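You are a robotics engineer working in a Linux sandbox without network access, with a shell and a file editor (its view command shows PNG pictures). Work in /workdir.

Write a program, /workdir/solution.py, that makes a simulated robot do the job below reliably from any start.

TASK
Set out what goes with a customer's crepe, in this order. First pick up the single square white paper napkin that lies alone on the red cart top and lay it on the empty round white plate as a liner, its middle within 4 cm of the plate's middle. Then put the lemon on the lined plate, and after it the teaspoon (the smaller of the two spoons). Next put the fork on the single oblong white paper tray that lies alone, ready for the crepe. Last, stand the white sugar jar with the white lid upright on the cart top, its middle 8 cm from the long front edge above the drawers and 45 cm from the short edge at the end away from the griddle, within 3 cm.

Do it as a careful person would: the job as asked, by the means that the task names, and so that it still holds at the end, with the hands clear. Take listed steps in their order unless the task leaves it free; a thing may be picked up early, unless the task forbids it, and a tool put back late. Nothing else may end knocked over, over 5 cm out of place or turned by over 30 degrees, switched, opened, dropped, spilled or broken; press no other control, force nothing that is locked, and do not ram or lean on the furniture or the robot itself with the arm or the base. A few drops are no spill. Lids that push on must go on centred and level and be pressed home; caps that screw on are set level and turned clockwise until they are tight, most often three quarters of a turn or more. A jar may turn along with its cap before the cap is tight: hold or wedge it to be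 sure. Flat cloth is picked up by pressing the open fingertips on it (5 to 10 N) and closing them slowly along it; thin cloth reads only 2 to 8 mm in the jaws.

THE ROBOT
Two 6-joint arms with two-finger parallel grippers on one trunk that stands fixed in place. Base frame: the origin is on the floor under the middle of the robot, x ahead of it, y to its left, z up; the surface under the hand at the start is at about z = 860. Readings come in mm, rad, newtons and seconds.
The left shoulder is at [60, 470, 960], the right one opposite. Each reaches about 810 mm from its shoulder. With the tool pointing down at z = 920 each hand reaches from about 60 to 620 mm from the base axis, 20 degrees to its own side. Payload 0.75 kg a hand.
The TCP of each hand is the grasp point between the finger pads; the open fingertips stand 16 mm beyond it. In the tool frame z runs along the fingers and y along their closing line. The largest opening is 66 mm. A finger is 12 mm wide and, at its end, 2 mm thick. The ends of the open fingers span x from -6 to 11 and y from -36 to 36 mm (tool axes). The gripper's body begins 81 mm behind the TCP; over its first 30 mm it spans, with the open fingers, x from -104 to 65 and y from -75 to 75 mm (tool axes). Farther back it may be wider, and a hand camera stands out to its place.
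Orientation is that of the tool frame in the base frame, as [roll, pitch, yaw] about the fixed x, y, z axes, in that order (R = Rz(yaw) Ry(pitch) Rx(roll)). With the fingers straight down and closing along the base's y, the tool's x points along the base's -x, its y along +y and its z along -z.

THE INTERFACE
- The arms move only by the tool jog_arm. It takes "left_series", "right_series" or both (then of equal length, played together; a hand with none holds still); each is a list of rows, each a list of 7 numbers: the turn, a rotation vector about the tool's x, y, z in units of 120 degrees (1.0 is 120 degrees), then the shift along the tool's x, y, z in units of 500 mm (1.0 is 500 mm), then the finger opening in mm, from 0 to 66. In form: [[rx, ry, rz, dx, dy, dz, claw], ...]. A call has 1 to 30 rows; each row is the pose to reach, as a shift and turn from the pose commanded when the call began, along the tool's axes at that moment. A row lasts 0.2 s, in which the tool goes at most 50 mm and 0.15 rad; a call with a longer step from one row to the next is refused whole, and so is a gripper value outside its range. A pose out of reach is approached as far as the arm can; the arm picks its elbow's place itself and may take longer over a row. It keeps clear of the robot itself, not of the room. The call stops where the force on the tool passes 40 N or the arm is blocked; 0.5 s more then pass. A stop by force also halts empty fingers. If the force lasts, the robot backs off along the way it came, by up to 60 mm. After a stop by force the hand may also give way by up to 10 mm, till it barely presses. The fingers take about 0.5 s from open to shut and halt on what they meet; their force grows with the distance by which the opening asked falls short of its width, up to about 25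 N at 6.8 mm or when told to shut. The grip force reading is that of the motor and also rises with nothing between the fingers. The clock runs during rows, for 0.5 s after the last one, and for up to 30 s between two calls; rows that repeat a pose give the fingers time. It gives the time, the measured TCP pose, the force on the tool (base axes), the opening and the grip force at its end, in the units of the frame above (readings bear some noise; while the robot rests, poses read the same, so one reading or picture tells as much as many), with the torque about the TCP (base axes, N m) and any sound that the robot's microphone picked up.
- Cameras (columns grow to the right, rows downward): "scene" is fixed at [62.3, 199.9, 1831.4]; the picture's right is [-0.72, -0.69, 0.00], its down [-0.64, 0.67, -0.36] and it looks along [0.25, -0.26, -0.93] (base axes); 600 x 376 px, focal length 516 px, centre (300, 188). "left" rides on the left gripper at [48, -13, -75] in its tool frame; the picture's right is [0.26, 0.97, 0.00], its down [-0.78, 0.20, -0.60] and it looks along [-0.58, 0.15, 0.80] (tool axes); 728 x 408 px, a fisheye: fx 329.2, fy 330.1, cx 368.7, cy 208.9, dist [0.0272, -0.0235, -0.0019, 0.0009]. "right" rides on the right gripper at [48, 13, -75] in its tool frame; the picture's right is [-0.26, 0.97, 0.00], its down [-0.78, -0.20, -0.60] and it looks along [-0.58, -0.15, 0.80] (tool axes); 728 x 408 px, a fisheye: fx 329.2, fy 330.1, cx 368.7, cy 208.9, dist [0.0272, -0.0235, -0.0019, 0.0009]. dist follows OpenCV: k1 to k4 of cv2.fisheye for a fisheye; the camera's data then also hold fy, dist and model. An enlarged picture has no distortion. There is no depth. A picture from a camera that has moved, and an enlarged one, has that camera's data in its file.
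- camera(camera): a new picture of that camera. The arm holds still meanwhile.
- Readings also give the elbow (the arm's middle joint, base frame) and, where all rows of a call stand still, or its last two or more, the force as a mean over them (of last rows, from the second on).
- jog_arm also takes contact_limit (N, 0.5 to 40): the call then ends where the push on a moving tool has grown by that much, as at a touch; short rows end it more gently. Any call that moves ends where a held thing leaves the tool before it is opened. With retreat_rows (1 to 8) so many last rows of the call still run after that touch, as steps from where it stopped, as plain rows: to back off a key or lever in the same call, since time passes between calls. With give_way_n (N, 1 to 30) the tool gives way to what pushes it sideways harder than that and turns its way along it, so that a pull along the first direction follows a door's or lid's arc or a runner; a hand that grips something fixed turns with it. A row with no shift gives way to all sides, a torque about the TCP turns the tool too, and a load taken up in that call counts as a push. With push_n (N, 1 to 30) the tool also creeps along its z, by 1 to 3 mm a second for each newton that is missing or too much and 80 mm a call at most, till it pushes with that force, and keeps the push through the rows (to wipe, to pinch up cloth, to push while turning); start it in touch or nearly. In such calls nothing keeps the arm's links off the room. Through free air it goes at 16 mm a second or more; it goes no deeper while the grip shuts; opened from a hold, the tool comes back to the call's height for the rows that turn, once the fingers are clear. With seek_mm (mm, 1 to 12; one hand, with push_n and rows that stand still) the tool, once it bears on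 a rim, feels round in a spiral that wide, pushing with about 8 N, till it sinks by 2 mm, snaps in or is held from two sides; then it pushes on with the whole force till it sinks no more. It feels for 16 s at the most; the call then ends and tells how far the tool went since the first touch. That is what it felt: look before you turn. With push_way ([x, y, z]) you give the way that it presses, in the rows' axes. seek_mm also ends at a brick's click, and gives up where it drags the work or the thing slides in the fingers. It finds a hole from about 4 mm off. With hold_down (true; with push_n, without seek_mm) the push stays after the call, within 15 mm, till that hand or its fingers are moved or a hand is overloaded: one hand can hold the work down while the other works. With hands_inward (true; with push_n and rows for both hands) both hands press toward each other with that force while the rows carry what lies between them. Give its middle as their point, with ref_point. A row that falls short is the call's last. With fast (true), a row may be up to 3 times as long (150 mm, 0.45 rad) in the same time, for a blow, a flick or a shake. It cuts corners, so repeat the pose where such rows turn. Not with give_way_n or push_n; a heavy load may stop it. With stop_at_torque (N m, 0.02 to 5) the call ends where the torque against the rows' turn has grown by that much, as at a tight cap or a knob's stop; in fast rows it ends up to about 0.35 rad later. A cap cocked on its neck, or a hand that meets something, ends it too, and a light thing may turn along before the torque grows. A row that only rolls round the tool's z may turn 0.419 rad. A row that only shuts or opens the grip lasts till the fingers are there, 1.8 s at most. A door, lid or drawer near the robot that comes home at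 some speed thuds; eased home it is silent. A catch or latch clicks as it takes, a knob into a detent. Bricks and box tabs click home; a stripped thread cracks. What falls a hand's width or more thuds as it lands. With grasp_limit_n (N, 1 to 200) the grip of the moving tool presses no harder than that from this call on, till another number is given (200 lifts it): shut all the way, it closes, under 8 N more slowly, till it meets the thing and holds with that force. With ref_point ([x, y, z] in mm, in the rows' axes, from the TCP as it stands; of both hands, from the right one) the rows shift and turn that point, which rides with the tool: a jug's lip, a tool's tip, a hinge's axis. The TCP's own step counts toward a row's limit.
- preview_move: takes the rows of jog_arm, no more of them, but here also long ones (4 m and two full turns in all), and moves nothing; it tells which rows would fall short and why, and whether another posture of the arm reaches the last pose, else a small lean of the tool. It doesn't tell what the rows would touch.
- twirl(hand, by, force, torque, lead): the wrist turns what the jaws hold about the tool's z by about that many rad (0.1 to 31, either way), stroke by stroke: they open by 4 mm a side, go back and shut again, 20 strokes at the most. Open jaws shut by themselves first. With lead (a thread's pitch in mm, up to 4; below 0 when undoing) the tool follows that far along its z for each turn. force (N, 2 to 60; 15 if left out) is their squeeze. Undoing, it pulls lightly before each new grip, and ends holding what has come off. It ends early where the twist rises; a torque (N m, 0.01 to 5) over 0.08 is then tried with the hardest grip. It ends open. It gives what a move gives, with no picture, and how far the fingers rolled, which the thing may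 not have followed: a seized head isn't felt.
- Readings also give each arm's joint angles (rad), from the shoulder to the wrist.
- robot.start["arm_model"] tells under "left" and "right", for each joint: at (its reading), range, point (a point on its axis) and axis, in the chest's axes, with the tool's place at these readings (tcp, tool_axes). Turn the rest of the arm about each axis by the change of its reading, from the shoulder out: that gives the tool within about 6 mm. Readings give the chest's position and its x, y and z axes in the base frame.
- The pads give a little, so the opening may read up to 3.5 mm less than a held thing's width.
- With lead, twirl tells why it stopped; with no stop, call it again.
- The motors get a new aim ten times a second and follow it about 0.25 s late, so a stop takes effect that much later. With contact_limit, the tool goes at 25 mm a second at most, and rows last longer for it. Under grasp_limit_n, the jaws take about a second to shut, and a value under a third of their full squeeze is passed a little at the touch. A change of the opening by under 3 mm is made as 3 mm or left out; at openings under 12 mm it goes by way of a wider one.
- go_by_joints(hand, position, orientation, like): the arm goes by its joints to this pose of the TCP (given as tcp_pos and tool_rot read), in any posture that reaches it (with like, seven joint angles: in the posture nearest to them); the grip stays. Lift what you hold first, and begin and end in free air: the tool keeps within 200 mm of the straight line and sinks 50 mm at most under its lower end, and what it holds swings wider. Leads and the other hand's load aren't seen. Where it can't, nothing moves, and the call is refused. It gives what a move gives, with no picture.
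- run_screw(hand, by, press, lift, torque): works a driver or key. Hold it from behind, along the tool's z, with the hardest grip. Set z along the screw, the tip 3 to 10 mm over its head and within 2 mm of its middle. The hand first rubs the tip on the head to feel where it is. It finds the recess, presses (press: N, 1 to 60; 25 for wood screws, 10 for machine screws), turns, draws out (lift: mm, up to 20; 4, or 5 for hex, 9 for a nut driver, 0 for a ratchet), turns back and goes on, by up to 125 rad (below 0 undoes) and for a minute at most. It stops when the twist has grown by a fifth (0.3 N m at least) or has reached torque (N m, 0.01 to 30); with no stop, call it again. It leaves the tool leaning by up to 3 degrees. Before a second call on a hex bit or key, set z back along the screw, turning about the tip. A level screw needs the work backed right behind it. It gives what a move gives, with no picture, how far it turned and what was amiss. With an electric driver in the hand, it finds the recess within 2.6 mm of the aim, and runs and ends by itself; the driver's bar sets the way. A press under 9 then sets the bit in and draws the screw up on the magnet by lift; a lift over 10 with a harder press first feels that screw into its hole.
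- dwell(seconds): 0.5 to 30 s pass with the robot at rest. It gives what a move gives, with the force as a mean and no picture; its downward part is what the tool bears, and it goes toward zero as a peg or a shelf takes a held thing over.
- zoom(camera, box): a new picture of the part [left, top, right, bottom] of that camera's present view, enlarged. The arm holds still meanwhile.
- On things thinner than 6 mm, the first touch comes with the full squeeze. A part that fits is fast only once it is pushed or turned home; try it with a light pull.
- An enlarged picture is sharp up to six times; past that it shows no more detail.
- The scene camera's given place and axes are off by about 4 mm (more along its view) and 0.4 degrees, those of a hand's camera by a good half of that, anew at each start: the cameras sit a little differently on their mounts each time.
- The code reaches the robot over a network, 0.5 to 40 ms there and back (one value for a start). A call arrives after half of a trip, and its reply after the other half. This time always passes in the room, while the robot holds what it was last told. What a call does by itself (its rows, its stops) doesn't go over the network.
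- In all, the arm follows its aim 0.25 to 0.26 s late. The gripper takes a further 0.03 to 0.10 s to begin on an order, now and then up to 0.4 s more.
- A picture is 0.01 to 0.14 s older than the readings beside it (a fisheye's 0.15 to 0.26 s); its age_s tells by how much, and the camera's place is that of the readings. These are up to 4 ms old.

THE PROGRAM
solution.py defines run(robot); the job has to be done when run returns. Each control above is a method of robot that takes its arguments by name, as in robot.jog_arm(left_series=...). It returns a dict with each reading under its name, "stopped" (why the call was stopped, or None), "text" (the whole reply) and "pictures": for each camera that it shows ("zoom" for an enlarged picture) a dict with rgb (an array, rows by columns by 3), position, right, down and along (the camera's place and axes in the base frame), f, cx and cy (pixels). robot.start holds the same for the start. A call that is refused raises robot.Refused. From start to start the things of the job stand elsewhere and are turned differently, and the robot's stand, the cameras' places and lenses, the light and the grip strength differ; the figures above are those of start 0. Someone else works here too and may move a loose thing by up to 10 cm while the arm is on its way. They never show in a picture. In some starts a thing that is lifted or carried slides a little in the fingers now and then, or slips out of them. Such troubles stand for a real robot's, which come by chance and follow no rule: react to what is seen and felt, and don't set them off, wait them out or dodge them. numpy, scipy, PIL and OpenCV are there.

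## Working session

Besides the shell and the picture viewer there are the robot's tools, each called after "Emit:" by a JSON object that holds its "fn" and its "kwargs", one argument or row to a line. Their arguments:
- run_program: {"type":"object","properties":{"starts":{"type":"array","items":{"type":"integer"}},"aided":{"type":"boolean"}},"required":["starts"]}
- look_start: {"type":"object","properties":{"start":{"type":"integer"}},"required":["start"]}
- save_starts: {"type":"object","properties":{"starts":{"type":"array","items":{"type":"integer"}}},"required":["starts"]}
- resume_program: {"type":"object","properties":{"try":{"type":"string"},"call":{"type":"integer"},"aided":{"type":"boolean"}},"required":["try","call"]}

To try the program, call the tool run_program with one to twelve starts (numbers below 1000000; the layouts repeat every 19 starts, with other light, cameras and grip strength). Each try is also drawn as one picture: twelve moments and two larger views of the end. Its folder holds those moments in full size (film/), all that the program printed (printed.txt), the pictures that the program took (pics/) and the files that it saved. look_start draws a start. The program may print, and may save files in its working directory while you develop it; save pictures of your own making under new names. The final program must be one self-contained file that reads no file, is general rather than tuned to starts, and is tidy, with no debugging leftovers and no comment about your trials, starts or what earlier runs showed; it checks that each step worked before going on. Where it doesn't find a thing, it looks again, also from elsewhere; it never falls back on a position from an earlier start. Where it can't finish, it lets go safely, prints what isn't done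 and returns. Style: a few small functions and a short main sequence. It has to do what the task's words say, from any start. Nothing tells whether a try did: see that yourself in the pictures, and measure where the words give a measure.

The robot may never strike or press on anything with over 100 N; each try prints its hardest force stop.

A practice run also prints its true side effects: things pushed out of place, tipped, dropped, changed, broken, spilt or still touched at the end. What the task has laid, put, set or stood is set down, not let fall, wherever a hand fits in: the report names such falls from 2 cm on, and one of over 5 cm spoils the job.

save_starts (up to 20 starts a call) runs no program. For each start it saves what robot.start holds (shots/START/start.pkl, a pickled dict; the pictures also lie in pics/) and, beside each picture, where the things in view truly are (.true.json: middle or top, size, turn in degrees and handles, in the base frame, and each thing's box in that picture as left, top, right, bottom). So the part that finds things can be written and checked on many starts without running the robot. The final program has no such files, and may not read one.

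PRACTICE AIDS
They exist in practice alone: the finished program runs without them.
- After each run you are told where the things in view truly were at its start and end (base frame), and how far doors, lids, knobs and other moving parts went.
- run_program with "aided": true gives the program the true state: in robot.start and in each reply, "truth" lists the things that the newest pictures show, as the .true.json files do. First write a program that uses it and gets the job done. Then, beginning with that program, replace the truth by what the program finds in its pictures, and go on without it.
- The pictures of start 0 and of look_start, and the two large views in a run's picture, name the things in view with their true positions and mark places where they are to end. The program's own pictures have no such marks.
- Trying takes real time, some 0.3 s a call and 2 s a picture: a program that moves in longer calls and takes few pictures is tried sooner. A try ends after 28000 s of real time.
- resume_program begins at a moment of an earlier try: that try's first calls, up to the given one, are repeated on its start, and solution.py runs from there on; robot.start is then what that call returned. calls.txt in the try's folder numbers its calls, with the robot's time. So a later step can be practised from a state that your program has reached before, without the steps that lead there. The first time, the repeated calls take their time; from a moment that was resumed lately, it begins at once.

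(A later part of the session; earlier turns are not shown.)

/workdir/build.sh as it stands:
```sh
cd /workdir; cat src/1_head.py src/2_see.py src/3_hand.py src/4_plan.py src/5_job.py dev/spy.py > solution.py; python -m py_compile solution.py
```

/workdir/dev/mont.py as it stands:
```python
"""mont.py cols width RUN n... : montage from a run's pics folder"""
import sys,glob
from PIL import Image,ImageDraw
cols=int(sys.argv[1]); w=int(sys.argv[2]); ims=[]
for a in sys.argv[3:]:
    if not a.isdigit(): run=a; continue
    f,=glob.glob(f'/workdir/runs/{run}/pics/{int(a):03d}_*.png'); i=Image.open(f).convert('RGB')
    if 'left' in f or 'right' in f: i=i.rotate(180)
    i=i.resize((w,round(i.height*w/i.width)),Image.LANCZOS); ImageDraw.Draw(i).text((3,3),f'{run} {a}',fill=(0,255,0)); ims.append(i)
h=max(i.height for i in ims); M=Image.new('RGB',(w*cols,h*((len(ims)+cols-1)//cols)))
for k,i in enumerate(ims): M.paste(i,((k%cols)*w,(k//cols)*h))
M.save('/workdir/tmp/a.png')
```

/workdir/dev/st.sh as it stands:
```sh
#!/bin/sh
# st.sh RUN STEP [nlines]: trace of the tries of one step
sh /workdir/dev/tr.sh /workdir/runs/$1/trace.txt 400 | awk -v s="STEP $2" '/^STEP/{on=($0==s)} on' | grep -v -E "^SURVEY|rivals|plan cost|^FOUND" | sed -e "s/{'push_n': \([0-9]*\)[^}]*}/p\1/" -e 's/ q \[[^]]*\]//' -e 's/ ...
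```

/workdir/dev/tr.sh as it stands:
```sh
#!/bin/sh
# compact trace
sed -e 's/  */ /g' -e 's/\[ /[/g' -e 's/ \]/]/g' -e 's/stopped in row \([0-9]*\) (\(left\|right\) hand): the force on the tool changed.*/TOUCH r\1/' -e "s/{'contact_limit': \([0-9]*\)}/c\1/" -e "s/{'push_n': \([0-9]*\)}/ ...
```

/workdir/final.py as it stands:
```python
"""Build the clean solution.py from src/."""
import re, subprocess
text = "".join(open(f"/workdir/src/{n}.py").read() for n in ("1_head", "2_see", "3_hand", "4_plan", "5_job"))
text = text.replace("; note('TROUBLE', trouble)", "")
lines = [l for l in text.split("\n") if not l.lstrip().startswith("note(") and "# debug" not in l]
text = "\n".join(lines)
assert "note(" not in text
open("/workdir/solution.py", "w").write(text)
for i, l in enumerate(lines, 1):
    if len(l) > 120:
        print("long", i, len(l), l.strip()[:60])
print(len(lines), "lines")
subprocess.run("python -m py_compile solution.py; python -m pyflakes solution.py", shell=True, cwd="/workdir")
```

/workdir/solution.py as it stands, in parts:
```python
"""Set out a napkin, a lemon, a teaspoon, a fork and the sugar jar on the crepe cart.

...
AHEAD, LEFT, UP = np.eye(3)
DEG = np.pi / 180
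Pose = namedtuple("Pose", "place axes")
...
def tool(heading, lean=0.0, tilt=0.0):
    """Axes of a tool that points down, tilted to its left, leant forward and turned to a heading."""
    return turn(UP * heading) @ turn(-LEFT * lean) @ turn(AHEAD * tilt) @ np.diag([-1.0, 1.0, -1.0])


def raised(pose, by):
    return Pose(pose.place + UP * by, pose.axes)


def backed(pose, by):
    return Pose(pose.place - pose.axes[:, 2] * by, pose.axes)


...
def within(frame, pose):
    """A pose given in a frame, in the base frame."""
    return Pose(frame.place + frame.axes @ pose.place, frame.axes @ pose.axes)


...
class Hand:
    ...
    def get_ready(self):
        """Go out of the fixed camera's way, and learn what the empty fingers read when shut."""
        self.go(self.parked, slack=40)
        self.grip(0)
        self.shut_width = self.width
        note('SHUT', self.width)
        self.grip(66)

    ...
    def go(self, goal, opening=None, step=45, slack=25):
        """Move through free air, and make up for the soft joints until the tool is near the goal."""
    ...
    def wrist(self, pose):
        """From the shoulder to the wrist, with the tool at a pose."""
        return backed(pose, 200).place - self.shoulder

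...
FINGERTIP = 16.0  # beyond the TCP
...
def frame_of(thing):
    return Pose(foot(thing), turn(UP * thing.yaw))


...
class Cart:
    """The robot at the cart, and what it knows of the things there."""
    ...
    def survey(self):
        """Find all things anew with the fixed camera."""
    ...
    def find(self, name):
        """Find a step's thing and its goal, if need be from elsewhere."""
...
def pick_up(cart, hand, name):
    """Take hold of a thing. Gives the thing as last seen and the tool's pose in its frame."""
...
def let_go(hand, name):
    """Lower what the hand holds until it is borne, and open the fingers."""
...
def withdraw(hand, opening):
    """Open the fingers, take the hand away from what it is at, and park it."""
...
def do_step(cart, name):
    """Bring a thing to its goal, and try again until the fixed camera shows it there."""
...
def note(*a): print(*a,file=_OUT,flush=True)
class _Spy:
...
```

```bash
cd /workdir && cat > dev/twist.py <<'EOF'

# ---- development only: which grips roll the teaspoon ----
_VAR=[(0,15),(0,28),(15,0),(0,28),(0,15),(0,0),(0,22),(0,22),(15,0),(0,28)]
_cur=[None]; _plan=plan_grip
def plan_grip(hand,thing,others):
    if thing.name!='teaspoon': return _plan(hand,thing,others)
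    tilt,tw=_cur[0]
    radial=np.arctan2(*(thing.place-hand.shoulder)[1::-1]); d=(radial-thing.yaw+np.pi)%(2*np.pi)-np.pi
    head=0
    if abs(d)>np.pi/2: head=np.pi; d=(d+2*np.pi)%(2*np.pi)-np.pi
    s=np.sign(d); best=None
    for ts in (1,-1):
        g=backed(Pose(AHEAD*2+UP*14*abs(np.sin(tilt*DEG)),tool(head+s*tw*DEG,40*DEG,ts*tilt*DEG)),FINGERTIP)
        k=np.linalg.norm(hand.wrist(within(frame_of(thing),g)))
        if best is None or k<best[0]: best=(k,g)
    _cur.append('head %d off %.0f reach %.0f'%(head/DEG,d/DEG,best[0]))
    return best[1]
def _truth(robot):
    t=[t for t in robot.camera(camera='left')['truth'] if t['name']=='teaspoon']
    return (t[0].get('tilt'),t[0].get('yaw')) if t else None
def run(robot):
    robot=_Spy(robot); cart=Cart(robot)
    for hand in cart.hands.values(): hand.get_ready()
    cart.survey(); do_step(cart,'napkin'); do_step(cart,'lemon'); hand=cart.hands['left']
    for v in _VAR:
        _cur[:]=[v]
        try:
            cart.find('teaspoon'); y0=cart.things['teaspoon'].yaw/DEG
            thing,grip=pick_up(cart,hand,'teaspoon'); w0=hand.width-hand.shut_width; at=hand.pose
            hand.go(raised(at,40),step=12,slack=40); hand.grip(None,10); t=_truth(robot); w1=hand.width-hand.shut_width
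            hand.go(raised(at,18),step=10,slack=6); let_go(hand,'teaspoon')
            note('TW',v,_cur[1],'w %.1f %.1f'%(w0,w1),'yaw0 %.0f'%y0,t,_truth(robot))
        except Trouble as e: note('TW',v,'trouble',str(e)[:70])
        withdraw(hand,22); cart.survey()
EOF
sh build.sh; cat dev/twist.py >> solution.py; python -m py_compile solution.py
```

```text
(no output)
```

Emit:
{"fn": "run_program", "kwargs": {
  "starts": [1002,2001,1010,2004,1000],
  "aided": true
}}

```text
start 1002: the program ran to its end; ended at 542 s after 318 calls; force stops 0; side effects: none; picture: runs/035_start1002/film.png
truly, at the start (base frame, mm): paper napkin middle [340.0, 330.0, 860.0], its own corners [[277.0, 388.0, 860.0], [282.0, 267.0, 860.0], [403.0, 272.0, 860.0], [398.0, 393.0, 860.0]], 100% lying open; side plate middle [530.0, 310.0, 870.0], turned -90.0 degrees; lemon middle [489.0, 60.0, 888.0], turned 177.0 degrees; teaspoon middle [586.0, 137.0, 867.0], turned 15.0 degrees; fork middle [420.0, 100.0, 871.0], turned -90.0 degrees; paper tray middle [320.0, 100.0, 864.0], turned 0.0 degrees; sugar jar middle [500.0, -50.0, 928.0], turned -90.0 degrees; cart front strip top [370.0, 590.0, 860.0], turned -90.0 degrees; white sugar lid middle [500.0, -50.0, 994.0], turned -90.0 degrees; crepe griddle plug middle [560.0, 593.0, 978.0], turned -180.0 degrees; steel ladle tray middle [765.0, 347.0, 868.0], turned -89.0 degrees; oil dish middle [730.0, 590.0, 875.0], turned -90.0 degrees; crepe griddle cord middle [561.0, 744.0, 875.0]
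truly, at the end (base frame, mm): paper napkin middle [528.0, 308.0, 871.0], its own corners [[468.0, 356.0, 872.0], [472.0, 254.0, 873.0], [590.0, 263.0, 871.0], [581.0, 361.0, 869.0]], 86% lying open; side plate middle [530.0, 310.0, 870.0], turned -90.0 degrees; lemon middle [540.0, 335.0, 895.0], turned 178.0 degrees; teaspoon middle [595.0, 149.0, 867.0], turned 73.0 degrees; fork middle [420.0, 100.0, 871.0], turned -90.0 degrees; paper tray middle [320.0, 100.0, 864.0], turned 0.0 degrees; sugar jar middle [500.0, -50.0, 928.0], turned -90.0 degrees; cart front strip top [370.0, 590.0, 860.0], turned -90.0 degrees

start 2001: the program ran to its end; ended at 537 s after 312 calls; force stops 0; side effects: sugar jar tipped; picture: runs/035_start2001/film.png
truly, at the start (base frame, mm): paper napkin middle [290.0, 330.0, 860.0], its own corners [[228.0, 388.0, 860.0], [232.0, 267.0, 860.0], [353.0, 272.0, 860.0], [348.0, 393.0, 860.0]], 100% lying open; side plate middle [480.0, 310.0, 870.0], turned -90.0 degrees; lemon middle [438.0, 139.0, 888.0], turned 66.0 degrees; teaspoon middle [575.0, 92.0, 867.0], turned 13.0 degrees; fork middle [370.0, 100.0, 871.0], turned -90.0 degrees; paper tray middle [270.0, 100.0, 864.0], turned 0.0 degrees; sugar jar middle [450.0, -50.0, 928.0], turned -90.0 degrees; cart front strip top [320.0, 590.0, 860.0], turned -90.0 degrees; white sugar lid middle [450.0, -50.0, 994.0], turned -90.0 degrees; crepe griddle plug middle [510.0, 593.0, 978.0], turned 180.0 degrees; crepe griddle cord middle [511.0, 743.0, 875.0]; crepe middle [620.0, -200.0, 866.0], its own corners [[534.0, -114.0, 866.0], [533.0, -287.0, 866.0], [707.0, -287.0, 866.0], [695.0, -99.0, 866.0]], 100% lying open; crepe platter middle [620.0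, -200.0, 869.0], turned -90.0 degrees; oil dish middle [680.0, 590.0, 875.0], turned -90.0 degrees; steel ladle tray middle [715.0, 347.0, 868.0], turned -89.0 degrees
truly, at the end (base frame, mm): paper napkin middle [482.0, 304.0, 870.0], its own corners [[423.0, 355.0, 866.0], [430.0, 259.0, 869.0], [544.0, 254.0, 874.0], [534.0, 352.0, 866.0]], 90% lying open; side plate middle [480.0, 310.0, 870.0], turned -90.0 degrees; lemon middle [476.0, 338.0, 895.0], turned 6.0 degrees; teaspoon middle [526.0, 104.0, 867.0], turned 63.0 degrees; fork middle [370.0, 100.0, 871.0], turned -90.0 degrees; paper tray middle [270.0, 100.0, 864.0], turned 0.0 degrees; sugar jar middle [402.0, -217.0, 893.0], turned -21.0 degrees; cart front strip top [320.0, 590.0, 860.0], turned -90.0 degrees

start 1010: the program ran to its end; ended at 571 s after 323 calls; force stops 0; side effects: none; picture: runs/035_start1010/film.png
truly, at the start (base frame, mm): paper napkin middle [290.0, 330.0, 860.0], its own corners [[227.0, 388.0, 860.0], [232.0, 267.0, 860.0], [353.0, 272.0, 860.0], [348.0, 393.0, 860.0]], 100% lying open; side plate middle [480.0, 310.0, 870.0], turned -90.0 degrees; lemon middle [442.0, 84.0, 888.0], turned 93.0 degrees; teaspoon middle [601.0, 92.0, 867.0], turned -10.0 degrees; fork middle [370.0, 100.0, 871.0], turned -90.0 degrees; paper tray middle [270.0, 100.0, 864.0], turned 0.0 degrees; sugar jar middle [450.0, -50.0, 928.0], turned -90.0 degrees; cart front strip top [320.0, 590.0, 860.0], turned -90.0 degrees; sponge middle [520.0, -440.0, 876.0]; coin middle [620.0, -420.0, 861.0], turned -10.0 degrees; coin middle [660.0, -470.0, 861.0], turned -50.0 degrees; coin middle [700.0, -430.0, 861.0], turned -90.0 degrees; crepe middle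 [620.0, -200.0, 866.0], its own corners [[534.0, -114.0, 866.0], [533.0, -287.0, 866.0], [707.0, -287.0, 866.0], [695.0, -99.0, 866.0]], 100% lying open; crepe platter middle [620.0, -200.0, 869.0], turned -90.0 degrees; white sugar lid middle [450.0, -50.0, 994.0], turned -90.0 degrees
truly, at the end (base frame, mm): paper napkin middle [509.0, 248.0, 872.0], its own corners [[443.0, 281.0, 871.0], [460.0, 193.0, 866.0], [567.0, 209.0, 866.0], [555.0, 310.0, 878.0]], 80% lying open; side plate middle [507.0, 250.0, 870.0], turned -89.0 degrees; lemon middle [499.0, 281.0, 895.0], turned 3.0 degrees; teaspoon middle [619.0, 85.0, 867.0], turned 39.0 degrees; fork middle [370.0, 100.0, 871.0], turned -90.0 degrees; paper tray middle [270.0, 100.0, 864.0], turned 0.0 degrees; sugar jar middle [450.0, -50.0, 928.0], turned -90.0 degrees; cart front strip top [320.0, 590.0, 860.0], turned -90.0 degrees
truly, parts that move: top cart chest drawer slides from 0 (shut) to 475 (open) mm: 0 at the start, 0 to 0 on the way, 0 at the end; second cart chest drawer slides from 0 (shut) to 475 (open) mm: 0 at the start, 0 to 0 on the way, 0 at the end; cart locker drawer slides from 0 (shut) to 475 (open) mm: 0 at the start, 0 to 0 on the way, 0 at the end
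the plate is not where it was

start 2004: the program ran to its end; ended at 486 s after 279 calls; force stops 1, the hardest at 40 N; side effects: none; picture: runs/035_start2004/film.png
truly, at the start (base frame, mm): paper napkin middle [290.0, 280.0, 860.0], its own corners [[227.0, 338.0, 860.0], [232.0, 217.0, 860.0], [353.0, 222.0, 860.0], [348.0, 343.0, 860.0]], 100% lying open; side plate middle [480.0, 260.0, 870.0], turned -90.0 degrees; lemon middle [444.0, 10.0, 888.0], turned 102.0 degrees; teaspoon middle [607.0, 32.0, 867.0], turned 9.0 degrees; fork middle [370.0, 50.0, 871.0], turned -90.0 degrees; paper tray middle [270.0, 50.0, 864.0], turned 0.0 degrees; sugar jar middle [450.0, -100.0, 928.0], turned -90.0 degrees; cart front strip top [320.0, 540.0, 860.0], turned -90.0 degrees; white sugar lid middle [450.0, -100.0, 994.0], turned -90.0 degrees; crepe griddle plug middle [510.0, 543.0, 978.0], turned -180.0 degrees; steel ladle tray middle [715.0, 297.0, 868.0], turned -89.0 degrees; oil dish middle [680.0, 540.0, 875.0], turned -90.0 degrees; crepe griddle cord middle [511.0, 694.0, 875.0]; crepe middle [620.0, -250.0, 866.0], its own corners [[534.0, -164.0, 866.0], [533.0, -337.0, 866.0], [707.0, -337.0, 866.0], [695.0, -149.0, 866.0]], 100% lying open; crepe platter middle [620.0, -250.0, 869.0], turned -90.0 degrees
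truly, at the end (base frame, mm): paper napkin middle [493.0, 241.0, 871.0], its own corners [[438.0, 295.0, 866.0], [433.0, 196.0, 872.0], [551.0, 194.0, 880.0], [550.0, 278.0, 866.0]], 81% lying open; side plate middle [480.0, 260.0, 870.0], turned -90.0 degrees; lemon middle [482.0, 287.0, 895.0], turned -178.0 degrees; teaspoon middle [604.0, 72.0, 867.0], turned 33.0 degrees; fork middle [370.0, 50.0, 871.0], turned -90.0 degrees; paper tray middle [270.0, 50.0, 864.0], turned 0.0 degrees; sugar jar middle [450.0, -100.0, 928.0], turned -90.0 degrees; cart front strip top [320.0, 540.0, 860.0], turned -90.0 degrees; white sugar lid middle [450.0, -100.0, 994.0], turned -90.0 degrees

start 1000: the program ran to its end; ended at 444 s after 259 calls; force stops 0; side effects: none; picture: runs/035_start1000/film.png
truly, at the start (base frame, mm): paper napkin middle [290.0, 280.0, 860.0], its own corners [[227.0, 338.0, 860.0], [232.0, 217.0, 860.0], [353.0, 222.0, 860.0], [348.0, 343.0, 860.0]], 100% lying open; side plate middle [480.0, 260.0, 870.0], turned -90.0 degrees; lemon middle [439.0, 86.0, 888.0], turned 4.0 degrees; teaspoon middle [560.0, 88.0, 867.0], turned -37.0 degrees; fork middle [370.0, 50.0, 871.0], turned -90.0 degrees; paper tray middle [270.0, 50.0, 864.0], turned 0.0 degrees; sugar jar middle [450.0, -100.0, 928.0], turned -90.0 degrees; cart front strip top [320.0, 540.0, 860.0], turned -90.0 degrees; white sugar lid middle [450.0, -100.0, 994.0], turned -90.0 degrees; crepe griddle plug middle [510.0, 543.0, 978.0], turned 180.0 degrees; steel ladle tray middle [715.0, 297.0, 868.0], turned -89.0 degrees; crepe middle [620.0, -250.0, 866.0], its own corners [[534.0, -164.0, 866.0], [533.0, -337.0, 866.0], [707.0, -337.0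, 866.0], [695.0, -149.0, 866.0]], 100% lying open; crepe platter middle [620.0, -250.0, 869.0], turned -90.0 degrees; oil dish middle [680.0, 540.0, 875.0], turned -90.0 degrees
truly, at the end (base frame, mm): paper napkin middle [482.0, 263.0, 870.0], its own corners [[429.0, 310.0, 866.0], [427.0, 215.0, 866.0], [543.0, 214.0, 872.0], [534.0, 309.0, 866.0]], 86% lying open; side plate middle [480.0, 260.0, 870.0], turned -90.0 degrees; lemon middle [484.0, 287.0, 895.0], turned 5.0 degrees; teaspoon middle [571.0, 49.0, 867.0], turned -77.0 degrees; fork middle [370.0, 50.0, 871.0], turned -90.0 degrees; paper tray middle [270.0, 50.0, 864.0], turned 0.0 degrees; sugar jar middle [450.0, -100.0, 928.0], turned -90.0 degrees; cart front strip top [320.0, 540.0, 860.0], turned -90.0 degrees; white sugar lid middle [450.0, -100.0, 994.0], turned -90.0 degrees
```

```bash
cd /workdir && for s in 1002 2001 1010 2004 1000; do echo == $s; grep "^TW" runs/035_start$s/trace.txt | cut -c4-110; done; grep -h "stopped in" runs/035_start2004/trace.txt | cut -c1-220
```

```text
== 1002
(0, 15) head 0 off -47 reach 521 w 2.0 2.0 yaw0 15 (91, 7.0) (9, 20.0)
(0, 28) head 0 off -53 reach 509 w 2.2 2.0 yaw0 21 (94, 0.0) (13, 34.0)
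(15, 0) head 0 off -60 reach 524 w 2.0 2.0 yaw0 29 (78, 29.0) (13, 47.0)
(0, 28) head 0 off -72 reach 539 w 2.0 2.0 yaw0 41 (93, 20.0) (13, 43.0)
(0, 15) head 0 off -76 reach 578 w 2.0 2.0 yaw0 45 (93, 37.0) (13, 57.0)
(0, 0) trouble the left hand does not get to its place
(0, 22) head 0 off -89 reach 593 w 2.0 2.0 yaw0 58 (93, 44.0) (0, 67.0)
(0, 22) head 0 off -90 reach 594 w 2.0 2.0 yaw0 59 (94, 45.0) (13, 63.0)
(15, 0) head 0 off -89 reach 584 w 2.0 2.0 yaw0 58 (82, 57.0) (13, 73.0)
(0, 28) head 180 off 78 reach 549 w 3.6 2.0 yaw0 71 (86, 87.0) (0, 73.0)
== 2001
(0, 15) head 0 off -50 reach 538 w 1.7 1.7 yaw0 13 (93, 4.0) (5, 32.0)
(0, 28) head 0 off -69 reach 552 w 1.8 1.8 yaw0 32 (93, 9.0) (13, 35.0)
(15, 0) trouble the teaspoon is not where it was
(0, 28) head 0 off -73 reach 475 w 1.8 1.8 yaw0 34 (94, 11.0) (0, 32.0)
(0, 15) head 0 off -71 reach 504 w 1.8 1.8 yaw0 32 (94, 24.0) (13, 55.0)
(0, 0) head 0 off -89 reach 581 w 5.3 5.3 yaw0 49 (2, 49.0) (5, 49.0)
(0, 22) head 0 off -89 reach 535 w 1.8 1.8 yaw0 49 (94, 33.0) (13, 58.0)
(0, 22) head 180 off 85 reach 525 w 2.8 1.8 yaw0 56 (86, 67.0) (13, 54.0)
(15, 0) head 180 off 87 reach 534 w 4.8 4.8 yaw0 54 (10, 60.0) (13, 60.0)
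(0, 28) head 180 off 80 reach 516 w 2.8 1.8 yaw0 61 (85, 78.0) (13, 64.0)
== 1010
(0, 15) head 0 off -26 reach 523 w 2.0 2.0 yaw0 352 (92, -18.0) (11, 9.0)
(0, 28) head 0 off -43 reach 525 w 2.0 2.0 yaw0 9 (93, -15.0) (0, 10.0)
(15, 0) head 0 off -44 reach 533 w 1.9 1.9 yaw0 10 (82, 7.0) (0, 29.0)
(0, 28) head 0 off -63 reach 562 w 1.9 1.9 yaw0 29 (95, 8.0) (18, 16.0)
(0, 15) head 0 off -49 reach 559 w 2.0 1.9 yaw0 15 (93, 7.0) (13, 42.0)
(0, 0) trouble the left hand does not get to its place
(0, 22) head 0 off -68 reach 579 w 2.0 2.0 yaw0 35 (93, 18.0) (13, 44.0)
(0, 22) head 0 off -72 reach 589 w 2.0 2.0 yaw0 39 (92, 22.0) (13, 51.0)
(15, 0) trouble the left hand does not get to its place
(0, 28) head 0 off -83 reach 600 w 2.0 2.0 yaw0 49 (91, 25.0) (5, 40.0)
== 2004
(0, 15) trouble the left hand was stopped: stopped in row 2 (left hand): the force on 
(0, 28) head 0 off -56 reach 564 w 1.7 1.7 yaw0 18 (93, -6.0) (10, 13.0)
(15, 0) head 0 off -49 reach 559 w 1.9 1.9 yaw0 12 (82, 10.0) (13, 42.0)
(0, 28) head 0 off -73 reach 596 w 1.9 1.9 yaw0 36 (92, 13.0) (13, 38.0)
(0, 15) head 0 off -66 reach 606 w 1.9 1.9 yaw0 29 (93, 20.0) (13, 50.0)
(0, 0) trouble the left hand does not get to its place
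(0, 22) trouble the left hand does not get to its place
(0, 22) trouble the left hand does not get to its place
(15, 0) trouble the left hand does not get to its place
(0, 28) head 0 off -85 reach 617 w 1.9 1.9 yaw0 48 (91, 25.0) (5, 33.0)
== 1000
(0, 15) head 0 off 0 reach 504 w 2.0 2.0 yaw0 323 (89, -27.0) (3, -49.0)
(0, 28) trouble the fingers do not hold the teaspoon
(15, 0) trouble the teaspoon is not where it was
(0, 28) trouble the fingers do not hold the teaspoon
(0, 15) trouble the teaspoon is not where it was
(0, 0) trouble the fingers do not hold the teaspoon
(0, 22) trouble the teaspoon is not where it was
(0, 22) head 0 off 12 reach 529 w 2.0 2.0 yaw0 311 (86, -35.0) (13, -63.0)
(15, 0) head 0 off 22 reach 528 w 1.9 1.9 yaw0 300 (77, -57.0) (0, -86.0)
(0, 28) trouble the teaspoon is not where it was
81 140.1 l jog [603.4  20.5 903.8] F [-14.2  14.5  -1.6] w 1.7 33.1 q [ 33 -32  54  47]  ['stops so far: 1, the hardest at 40 N', 'stopped in row 2 (left hand): the force on the tool passed its limit at 40 N (the reading
TW (0, 15) trouble the left hand was stopped: stopped in row 2 (left hand): the force on 
```

```bash
cd /workdir && sed -n 68,100p runs/033_start2005/calls.txt | tr '\n' ';'; python dev/mont.py 2 728 033_start2005 97 101 111 145; ls runs/033_start2005/film; sh dev/st.sh 034_start2005 teaspoon 34 | tail -22
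```

```text
68 121.0 s jog_arm;69 121.0 s camera;70 123.5 s jog_arm;71 124.7 s jog_arm;72 127.0 s jog_arm;73 128.1 s jog_arm;74 129.7 s jog_arm;75 131.2 s jog_arm;76 132.6 s jog_arm;77 135.3 s jog_arm;78 136.2 s jog_arm;79 136.2 s camera;80 137.8 s jog_arm;81 138.9 s jog_arm;82 138.9 s camera;83 142.1 s jog_arm;84 143.1 s jog_arm;85 144.2 s jog_arm;86 145.7 s jog_arm;87 147.2 s jog_arm;88 148.7 s jog_arm;89 151.9 s jog_arm;90 151.9 s camera;91 160.2 s zoom;92 164.5 s jog_arm;93 164.5 s camera;94 166.0 s jog_arm;95 166.0 s camera;96 167.7 s jog_arm;97 169.2 s jog_arm;98 169.3 s camera;99 171.1 s jog_arm;100 172.4 s jog_arm;00_0s.png
01_23s.png
02_43s.png
03_69s.png
04_93s.png
05_118s.png
06_139s.png
07_169s.png
08_210s.png
09_258s.png
10_299s.png
11_345s.png
72 123.2 l [594.9 4.7 878.4] F [4.8 -6.5 9.4] w 13.4 0.1 p5 
73 124.4 l [594.4 4.2 878.6] F [-12.9 14.7 4.6] w 5.6 32.5 
 grasp off [4.1 -4.2 7.3]
74 125.8 l [594.5 8.8 896.4] F [-24.5 23.8 -1.3] w 5.6 33.2 
75 127.2 l [582.8 19.7 897.8] F [25.2 -23.1 -1.7] w 5.6 33.3 
76 128.5 l [582.9 17.4 918.9] F [0.7 -0.1 -8.6] w 5.6 33.1 
77 131.3 l [469.6 168.2 933.7] F [11.8 -12.8 -3.6] w 5.6 32.2 
78 132.2 l [467. 168.8 931.7] F [6.1 -6.6 -0.3] w 5.6 33.2 
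79 133.1 l [465.1 169.7 930.] F [1.5 0.1 1.6] w 5.6 32.6 
 over err [-0.8 4.6 2.7] [0.5 -0.6 -1.3]
81 134.6 l [466.5 170.6 908.7] F [1.7 -3. 5.5] w 5.6 33.4 
 bare plate 0.000
83 137.8 l [467.9 169.5 886.] F [0.9 -2.5 8.9] w 5.6 33.1 p3 
84 138.7 l [467.6 170. 885.9] F [1. 0.6 2.1] w 5.6 33.7 
85 139.9 l [466.5 170.6 884.6] F [1.5 -1. 1.7] w 21.6 0.1 
 put off [0.3 -0.1 0.]
86 141.4 l [451.6 170.6 901.3] F [10. -11.2 -6.2] w 21.6 0.2 
87 142.7 l [411.2 167.1 944.4] F [10.6 -11.6 -3.9] w 21.6 0.0 
88 144.2 l [377. 194.1 1056.7] F [-0.1 -0.3 -9.] w 21.6 0.0 
89 147.3 l [41.1 228.6 1121.2] F [0.8 5.1 -7.9] w 66.0 0.0 
 black teaspoon 438
 black fork 0
```

View /workdir/tmp/a.png

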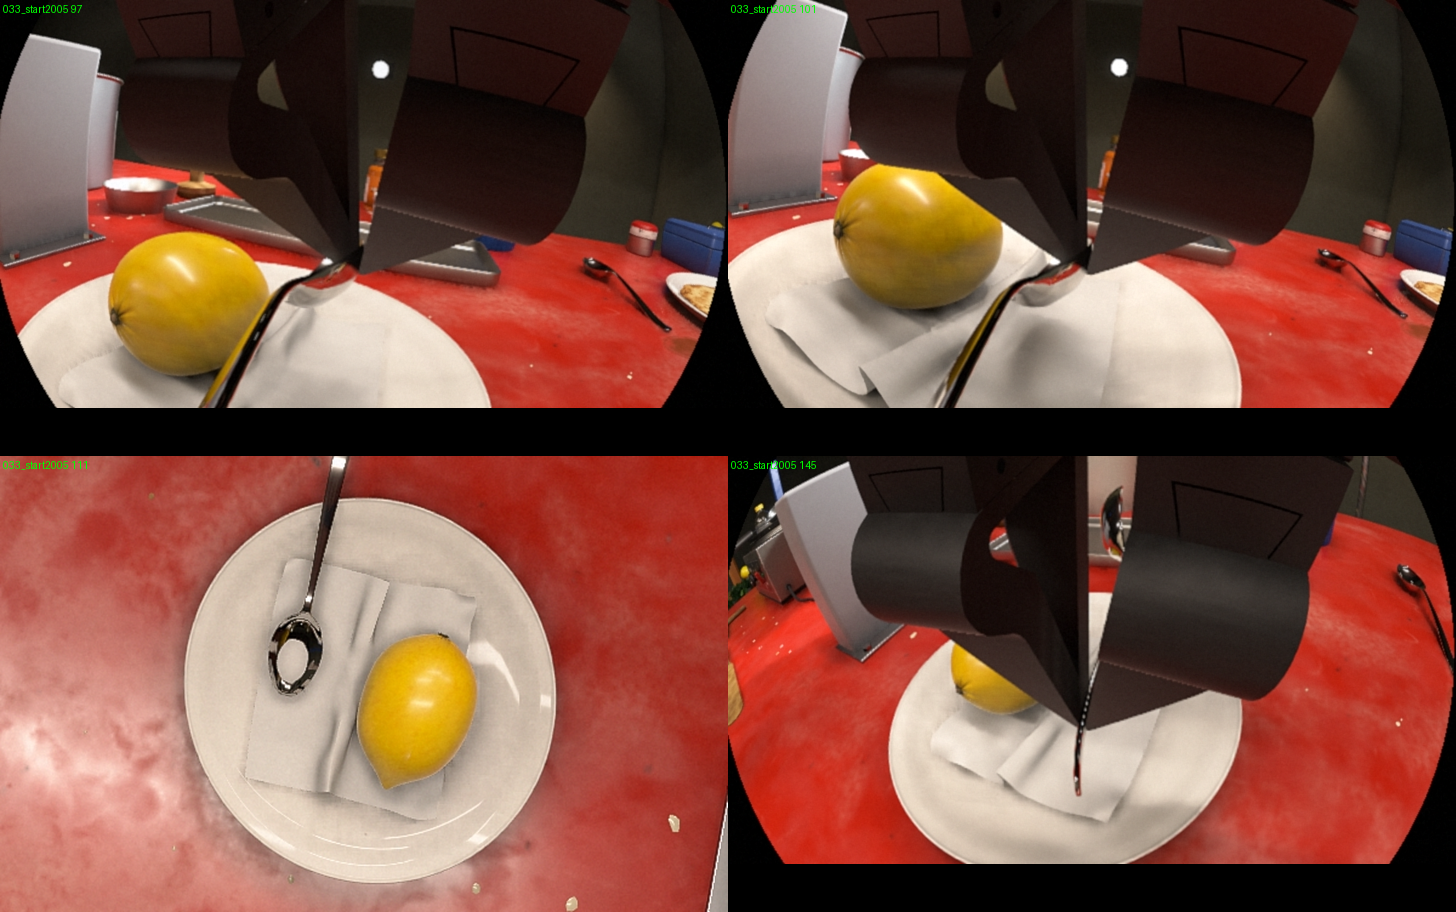

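```bash
cd /workdir && python final.py && cmp solution.py tmp/solution_v2_clean.py && echo same; wc -l solution.py; cat src/1_head* src/3_hand*
```

```text
982 lines
same
981 solution.py
"""Set out a napkin, a lemon, a teaspoon, a fork and the sugar jar on the crepe cart.

The fixed camera finds the things and checks each step. A hand's own camera first finds the
hand's true pose from the outlines of the white dishes, then finds the thing again from close by.
Lengths are in mm and angles in rad, in the base frame.
"""
from collections import namedtuple
from itertools import product

import cv2
import numpy as np
from scipy.ndimage import gaussian_filter, map_coordinates
from scipy.optimize import least_squares
from scipy.spatial import cKDTree
from scipy.spatial.transform import Rotation

TOP = 860.0  # height of the cart top
AHEAD, LEFT, UP = np.eye(3)
DEG = np.pi / 180

Pose = namedtuple("Pose", "place axes")


class Trouble(Exception):
    """A step did not go as planned; the job looks again before it goes on."""


def turn(vector):
    return Rotation.from_rotvec(vector).as_matrix()


def turn_vector(matrix):
    return Rotation.from_matrix(matrix).as_rotvec()


def toward(yaw):
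    return np.array([np.cos(yaw), np.sin(yaw), 0.0])


def squared(yaw):
    """The nearest quarter turn."""
    return round(yaw / (90 * DEG)) * 90 * DEG


def apart(a, b):
    """Distance of two points as seen from above."""
    return float(np.hypot(a[0] - b[0], a[1] - b[1]))


def tool(heading, lean=0.0, tilt=0.0):
    """Axes of a tool that points down, tilted to its left, leant forward and turned to a heading."""
    return turn(UP * heading) @ turn(-LEFT * lean) @ turn(AHEAD * tilt) @ np.diag([-1.0, 1.0, -1.0])


def raised(pose, by):
    return Pose(pose.place + UP * by, pose.axes)


def backed(pose, by):
    return Pose(pose.place - pose.axes[:, 2] * by, pose.axes)


def between(a, b, part):
    return Pose(a.place + part * (b.place - a.place), a.axes @ turn(part * turn_vector(a.axes.T @ b.axes)))


def within(frame, pose):
    """A pose given in a frame, in the base frame."""
    return Pose(frame.place + frame.axes @ pose.place, frame.axes @ pose.axes)



# ---------------------------------------------------------------- hands

def corrected(pic, pivot, error):
    """The picture with its camera shifted by error[:3] and turned about a pivot by error[3:]."""
    spin = turn(error[3:])
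    right, down, along = (spin @ camera_axes(pic)).T
    position = pivot + error[:3] + spin @ (pic["position"] - pivot)
    return dict(pic, position=position, right=right, down=down, along=along)


def white_edges(pic, points, outward, reach):
    """Where the picture steps from white to red near outline points: which ones, pixels, normals."""
    r, g, b = channels(pic["rgb"])
    pixels = project(pic, points)
    normals = (project(pic, points + np.cross(outward, UP)) - pixels)[:, ::-1] * [1, -1]
    normals *= np.sign(((project(pic, points + outward) - pixels) * normals).sum(1))[:, None]
    normals /= np.linalg.norm(normals, axis=1)[:, None] + 1e-9
    offsets = np.arange(-reach - 3, reach + 3.1, 0.5)
    spots = pixels[:, None] + offsets[:, None] * normals[:, None]
    white, red = (map_coordinates(gaussian_filter(colour, 0.7), [spots[..., 1], spots[..., 0]], order=1)
                  for colour in (np.maximum(2 * np.minimum(g, b) - r, 0), r - np.maximum(g, b)))
    likely = (white[:, :-12] > 80) & (red[:, :-12] < 45) & (red[:, 12:] > 20)
    drop = (white[:, 4:-8] - white[:, 8:-4]) * likely
    used = drop.max(1) > 30
    return used, spots[np.arange(len(spots)), 6 + drop.argmax(1)][used], normals[used]


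def pose_error(pic, pivot, marks, guess, spread):
    """The shift and turn of a hand's camera that lay known white outlines onto its picture."""
    points, outward = map(np.concatenate, zip(*map(outline_of, marks)))

    def misfit(error, used, pixels, normals, soft):
        gaps = ((project(corrected(pic, pivot, error), points[used]) - pixels) * normals).sum(1)
        robust = np.sign(gaps) * soft * np.sqrt(np.log1p((gaps / soft) ** 2))
        return np.concatenate([robust / 3, (error - guess) / spread])

    error = guess
    for reach in (40, 30, 20, 10, 6, 4, 3):
        edges = white_edges(corrected(pic, pivot, error), points, outward, reach)
        error = least_squares(misfit, error, x_scale=spread, args=(*edges, max(1, reach / 4))).x
    return error


class Hand:
    """One arm. Its pose is the reading, put right by what its camera has shown."""

    def __init__(self, robot, side):
        self.robot, self.side, self.reply = robot, side, robot.start
        self.sign = 1 if side == "left" else -1
        self.shoulder = np.array([60.0, 470.0 * self.sign, 960.0])
        self.parked = Pose(np.array([40.0, 230.0 * self.sign, 1120.0]), tool(-1.5 * self.sign))
        self.opening, self.shut_width = 66.0, 0.0
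        self.error, self.spread = np.zeros(6), np.repeat([10.0, 0.06], 3)

    @property
    def reading(self):
        axes = Rotation.from_euler("xyz", self.reply[self.side + "_tool_rot"]).as_matrix()
        return Pose(np.array(self.reply[self.side + "_tcp_pos"]), axes)

    @property
    def pose(self):
        return Pose(self.reading.place + self.error[:3] * [1, 1, 0], turn(self.error[3:]) @ self.reading.axes)

    @property
    def width(self):
        return self.reply[self.side + "_gripper_width"]

    def get_ready(self):
        """Go out of the fixed camera's way, and learn what the empty fingers read when shut."""
        self.go(self.parked, slack=40)
        self.grip(0)
        self.shut_width = self.width
        note('SHUT', self.width)
        self.grip(66)

    def look(self, marks):
        """A picture from the hand's camera; white things of known place put its pose right."""
        pic = self.robot.camera(camera=self.side)["pictures"][self.side]
        if marks:
            self.error = pose_error(pic, self.reading.place, marks, self.error, self.spread)
            self.spread = np.repeat([4.0, 0.025], 3)
        return corrected(pic, self.reading.place, self.error)

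    def jog(self, goal, opening=None, step=45, rows=1, **options):
        """One straight move, the fingers going evenly to an opening. Tells why it stopped, if so."""
        shift = self.reading.axes.T @ (goal.place - self.pose.place)
        swing = turn_vector(self.pose.axes.T @ goal.axes)
        pace = max(np.linalg.norm(shift) / step, np.linalg.norm(swing) / (0.003 * step))
        count = min(29, max(rows, int(np.ceil(pace))))
        before, self.opening = self.opening, self.opening if opening is None else opening
        series = [[*(swing * part / (120 * DEG)), *(shift * part / 500), before + (self.opening - before) * part]
                  for part in [*np.linspace(0, 1, count + 1)[1:], 1]]
        self.reply = self.robot.jog_arm(**{self.side + "_series": np.array(series).tolist()}, **options)
        return self.reply["stopped"]

    def go(self, goal, opening=None, step=45, slack=25):
        """Move through free air, and make up for the soft joints until the tool is near the goal."""
        for _ in range(4):
            if stopped := self.jog(goal, opening, step):
                raise Trouble(f"the {self.side} hand was stopped: {stopped}")
            if np.linalg.norm(goal.place - self.pose.place) <= slack:
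                return
        if np.linalg.norm(goal.place - self.pose.place) > slack + 12:
            raise Trouble(f"the {self.side} hand does not get to its place")

    def grip(self, opening, rows=1, **options):
        self.jog(self.pose, opening, rows=rows, **options)

    def press(self, force, opening=None, rows=8):
        """Sink until something bears the hand with that force, and keep it so while the fingers move."""
        self.grip(opening, rows, push_n=force, push_way=(self.reading.axes.T @ -UP).tolist())

    def wrist(self, pose):
        """From the shoulder to the wrist, with the tool at a pose."""
        return backed(pose, 200).place - self.shoulder

    def strain(self, pose):
        """How near the arm's joints are to their limits at a pose: 0 at ease, 1 nearly there."""
        x, y, z = pose.axes.T
        wrist = self.wrist(pose)
        reach = np.linalg.norm(wrist)
        dip = np.arccos(min(reach / 606, 1)) - np.arcsin(wrist[2] / reach)
        forearm = turn(UP * np.arctan2(wrist[1], wrist[0])) @ turn(LEFT * dip)
        bent = forearm.T @ np.stack([z, y, -x], 1)
        bend = np.arccos(np.clip(bent[0, 0], -1, 1)) / DEG
        roll = abs(np.arctan2(bent[1, 0], -bent[2, 0])) / DEG
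        twist = abs(np.arctan2(bent[0, 1], bent[0, 2])) / DEG
        return max(0, (reach - 560) / 30, (230 - reach) / 45, (35 - bend) / 20, (bend - 105) / 17,
                   (roll - 120) / 40, (twist - 120) / 45)
python3.13: No module named pyflakes
```

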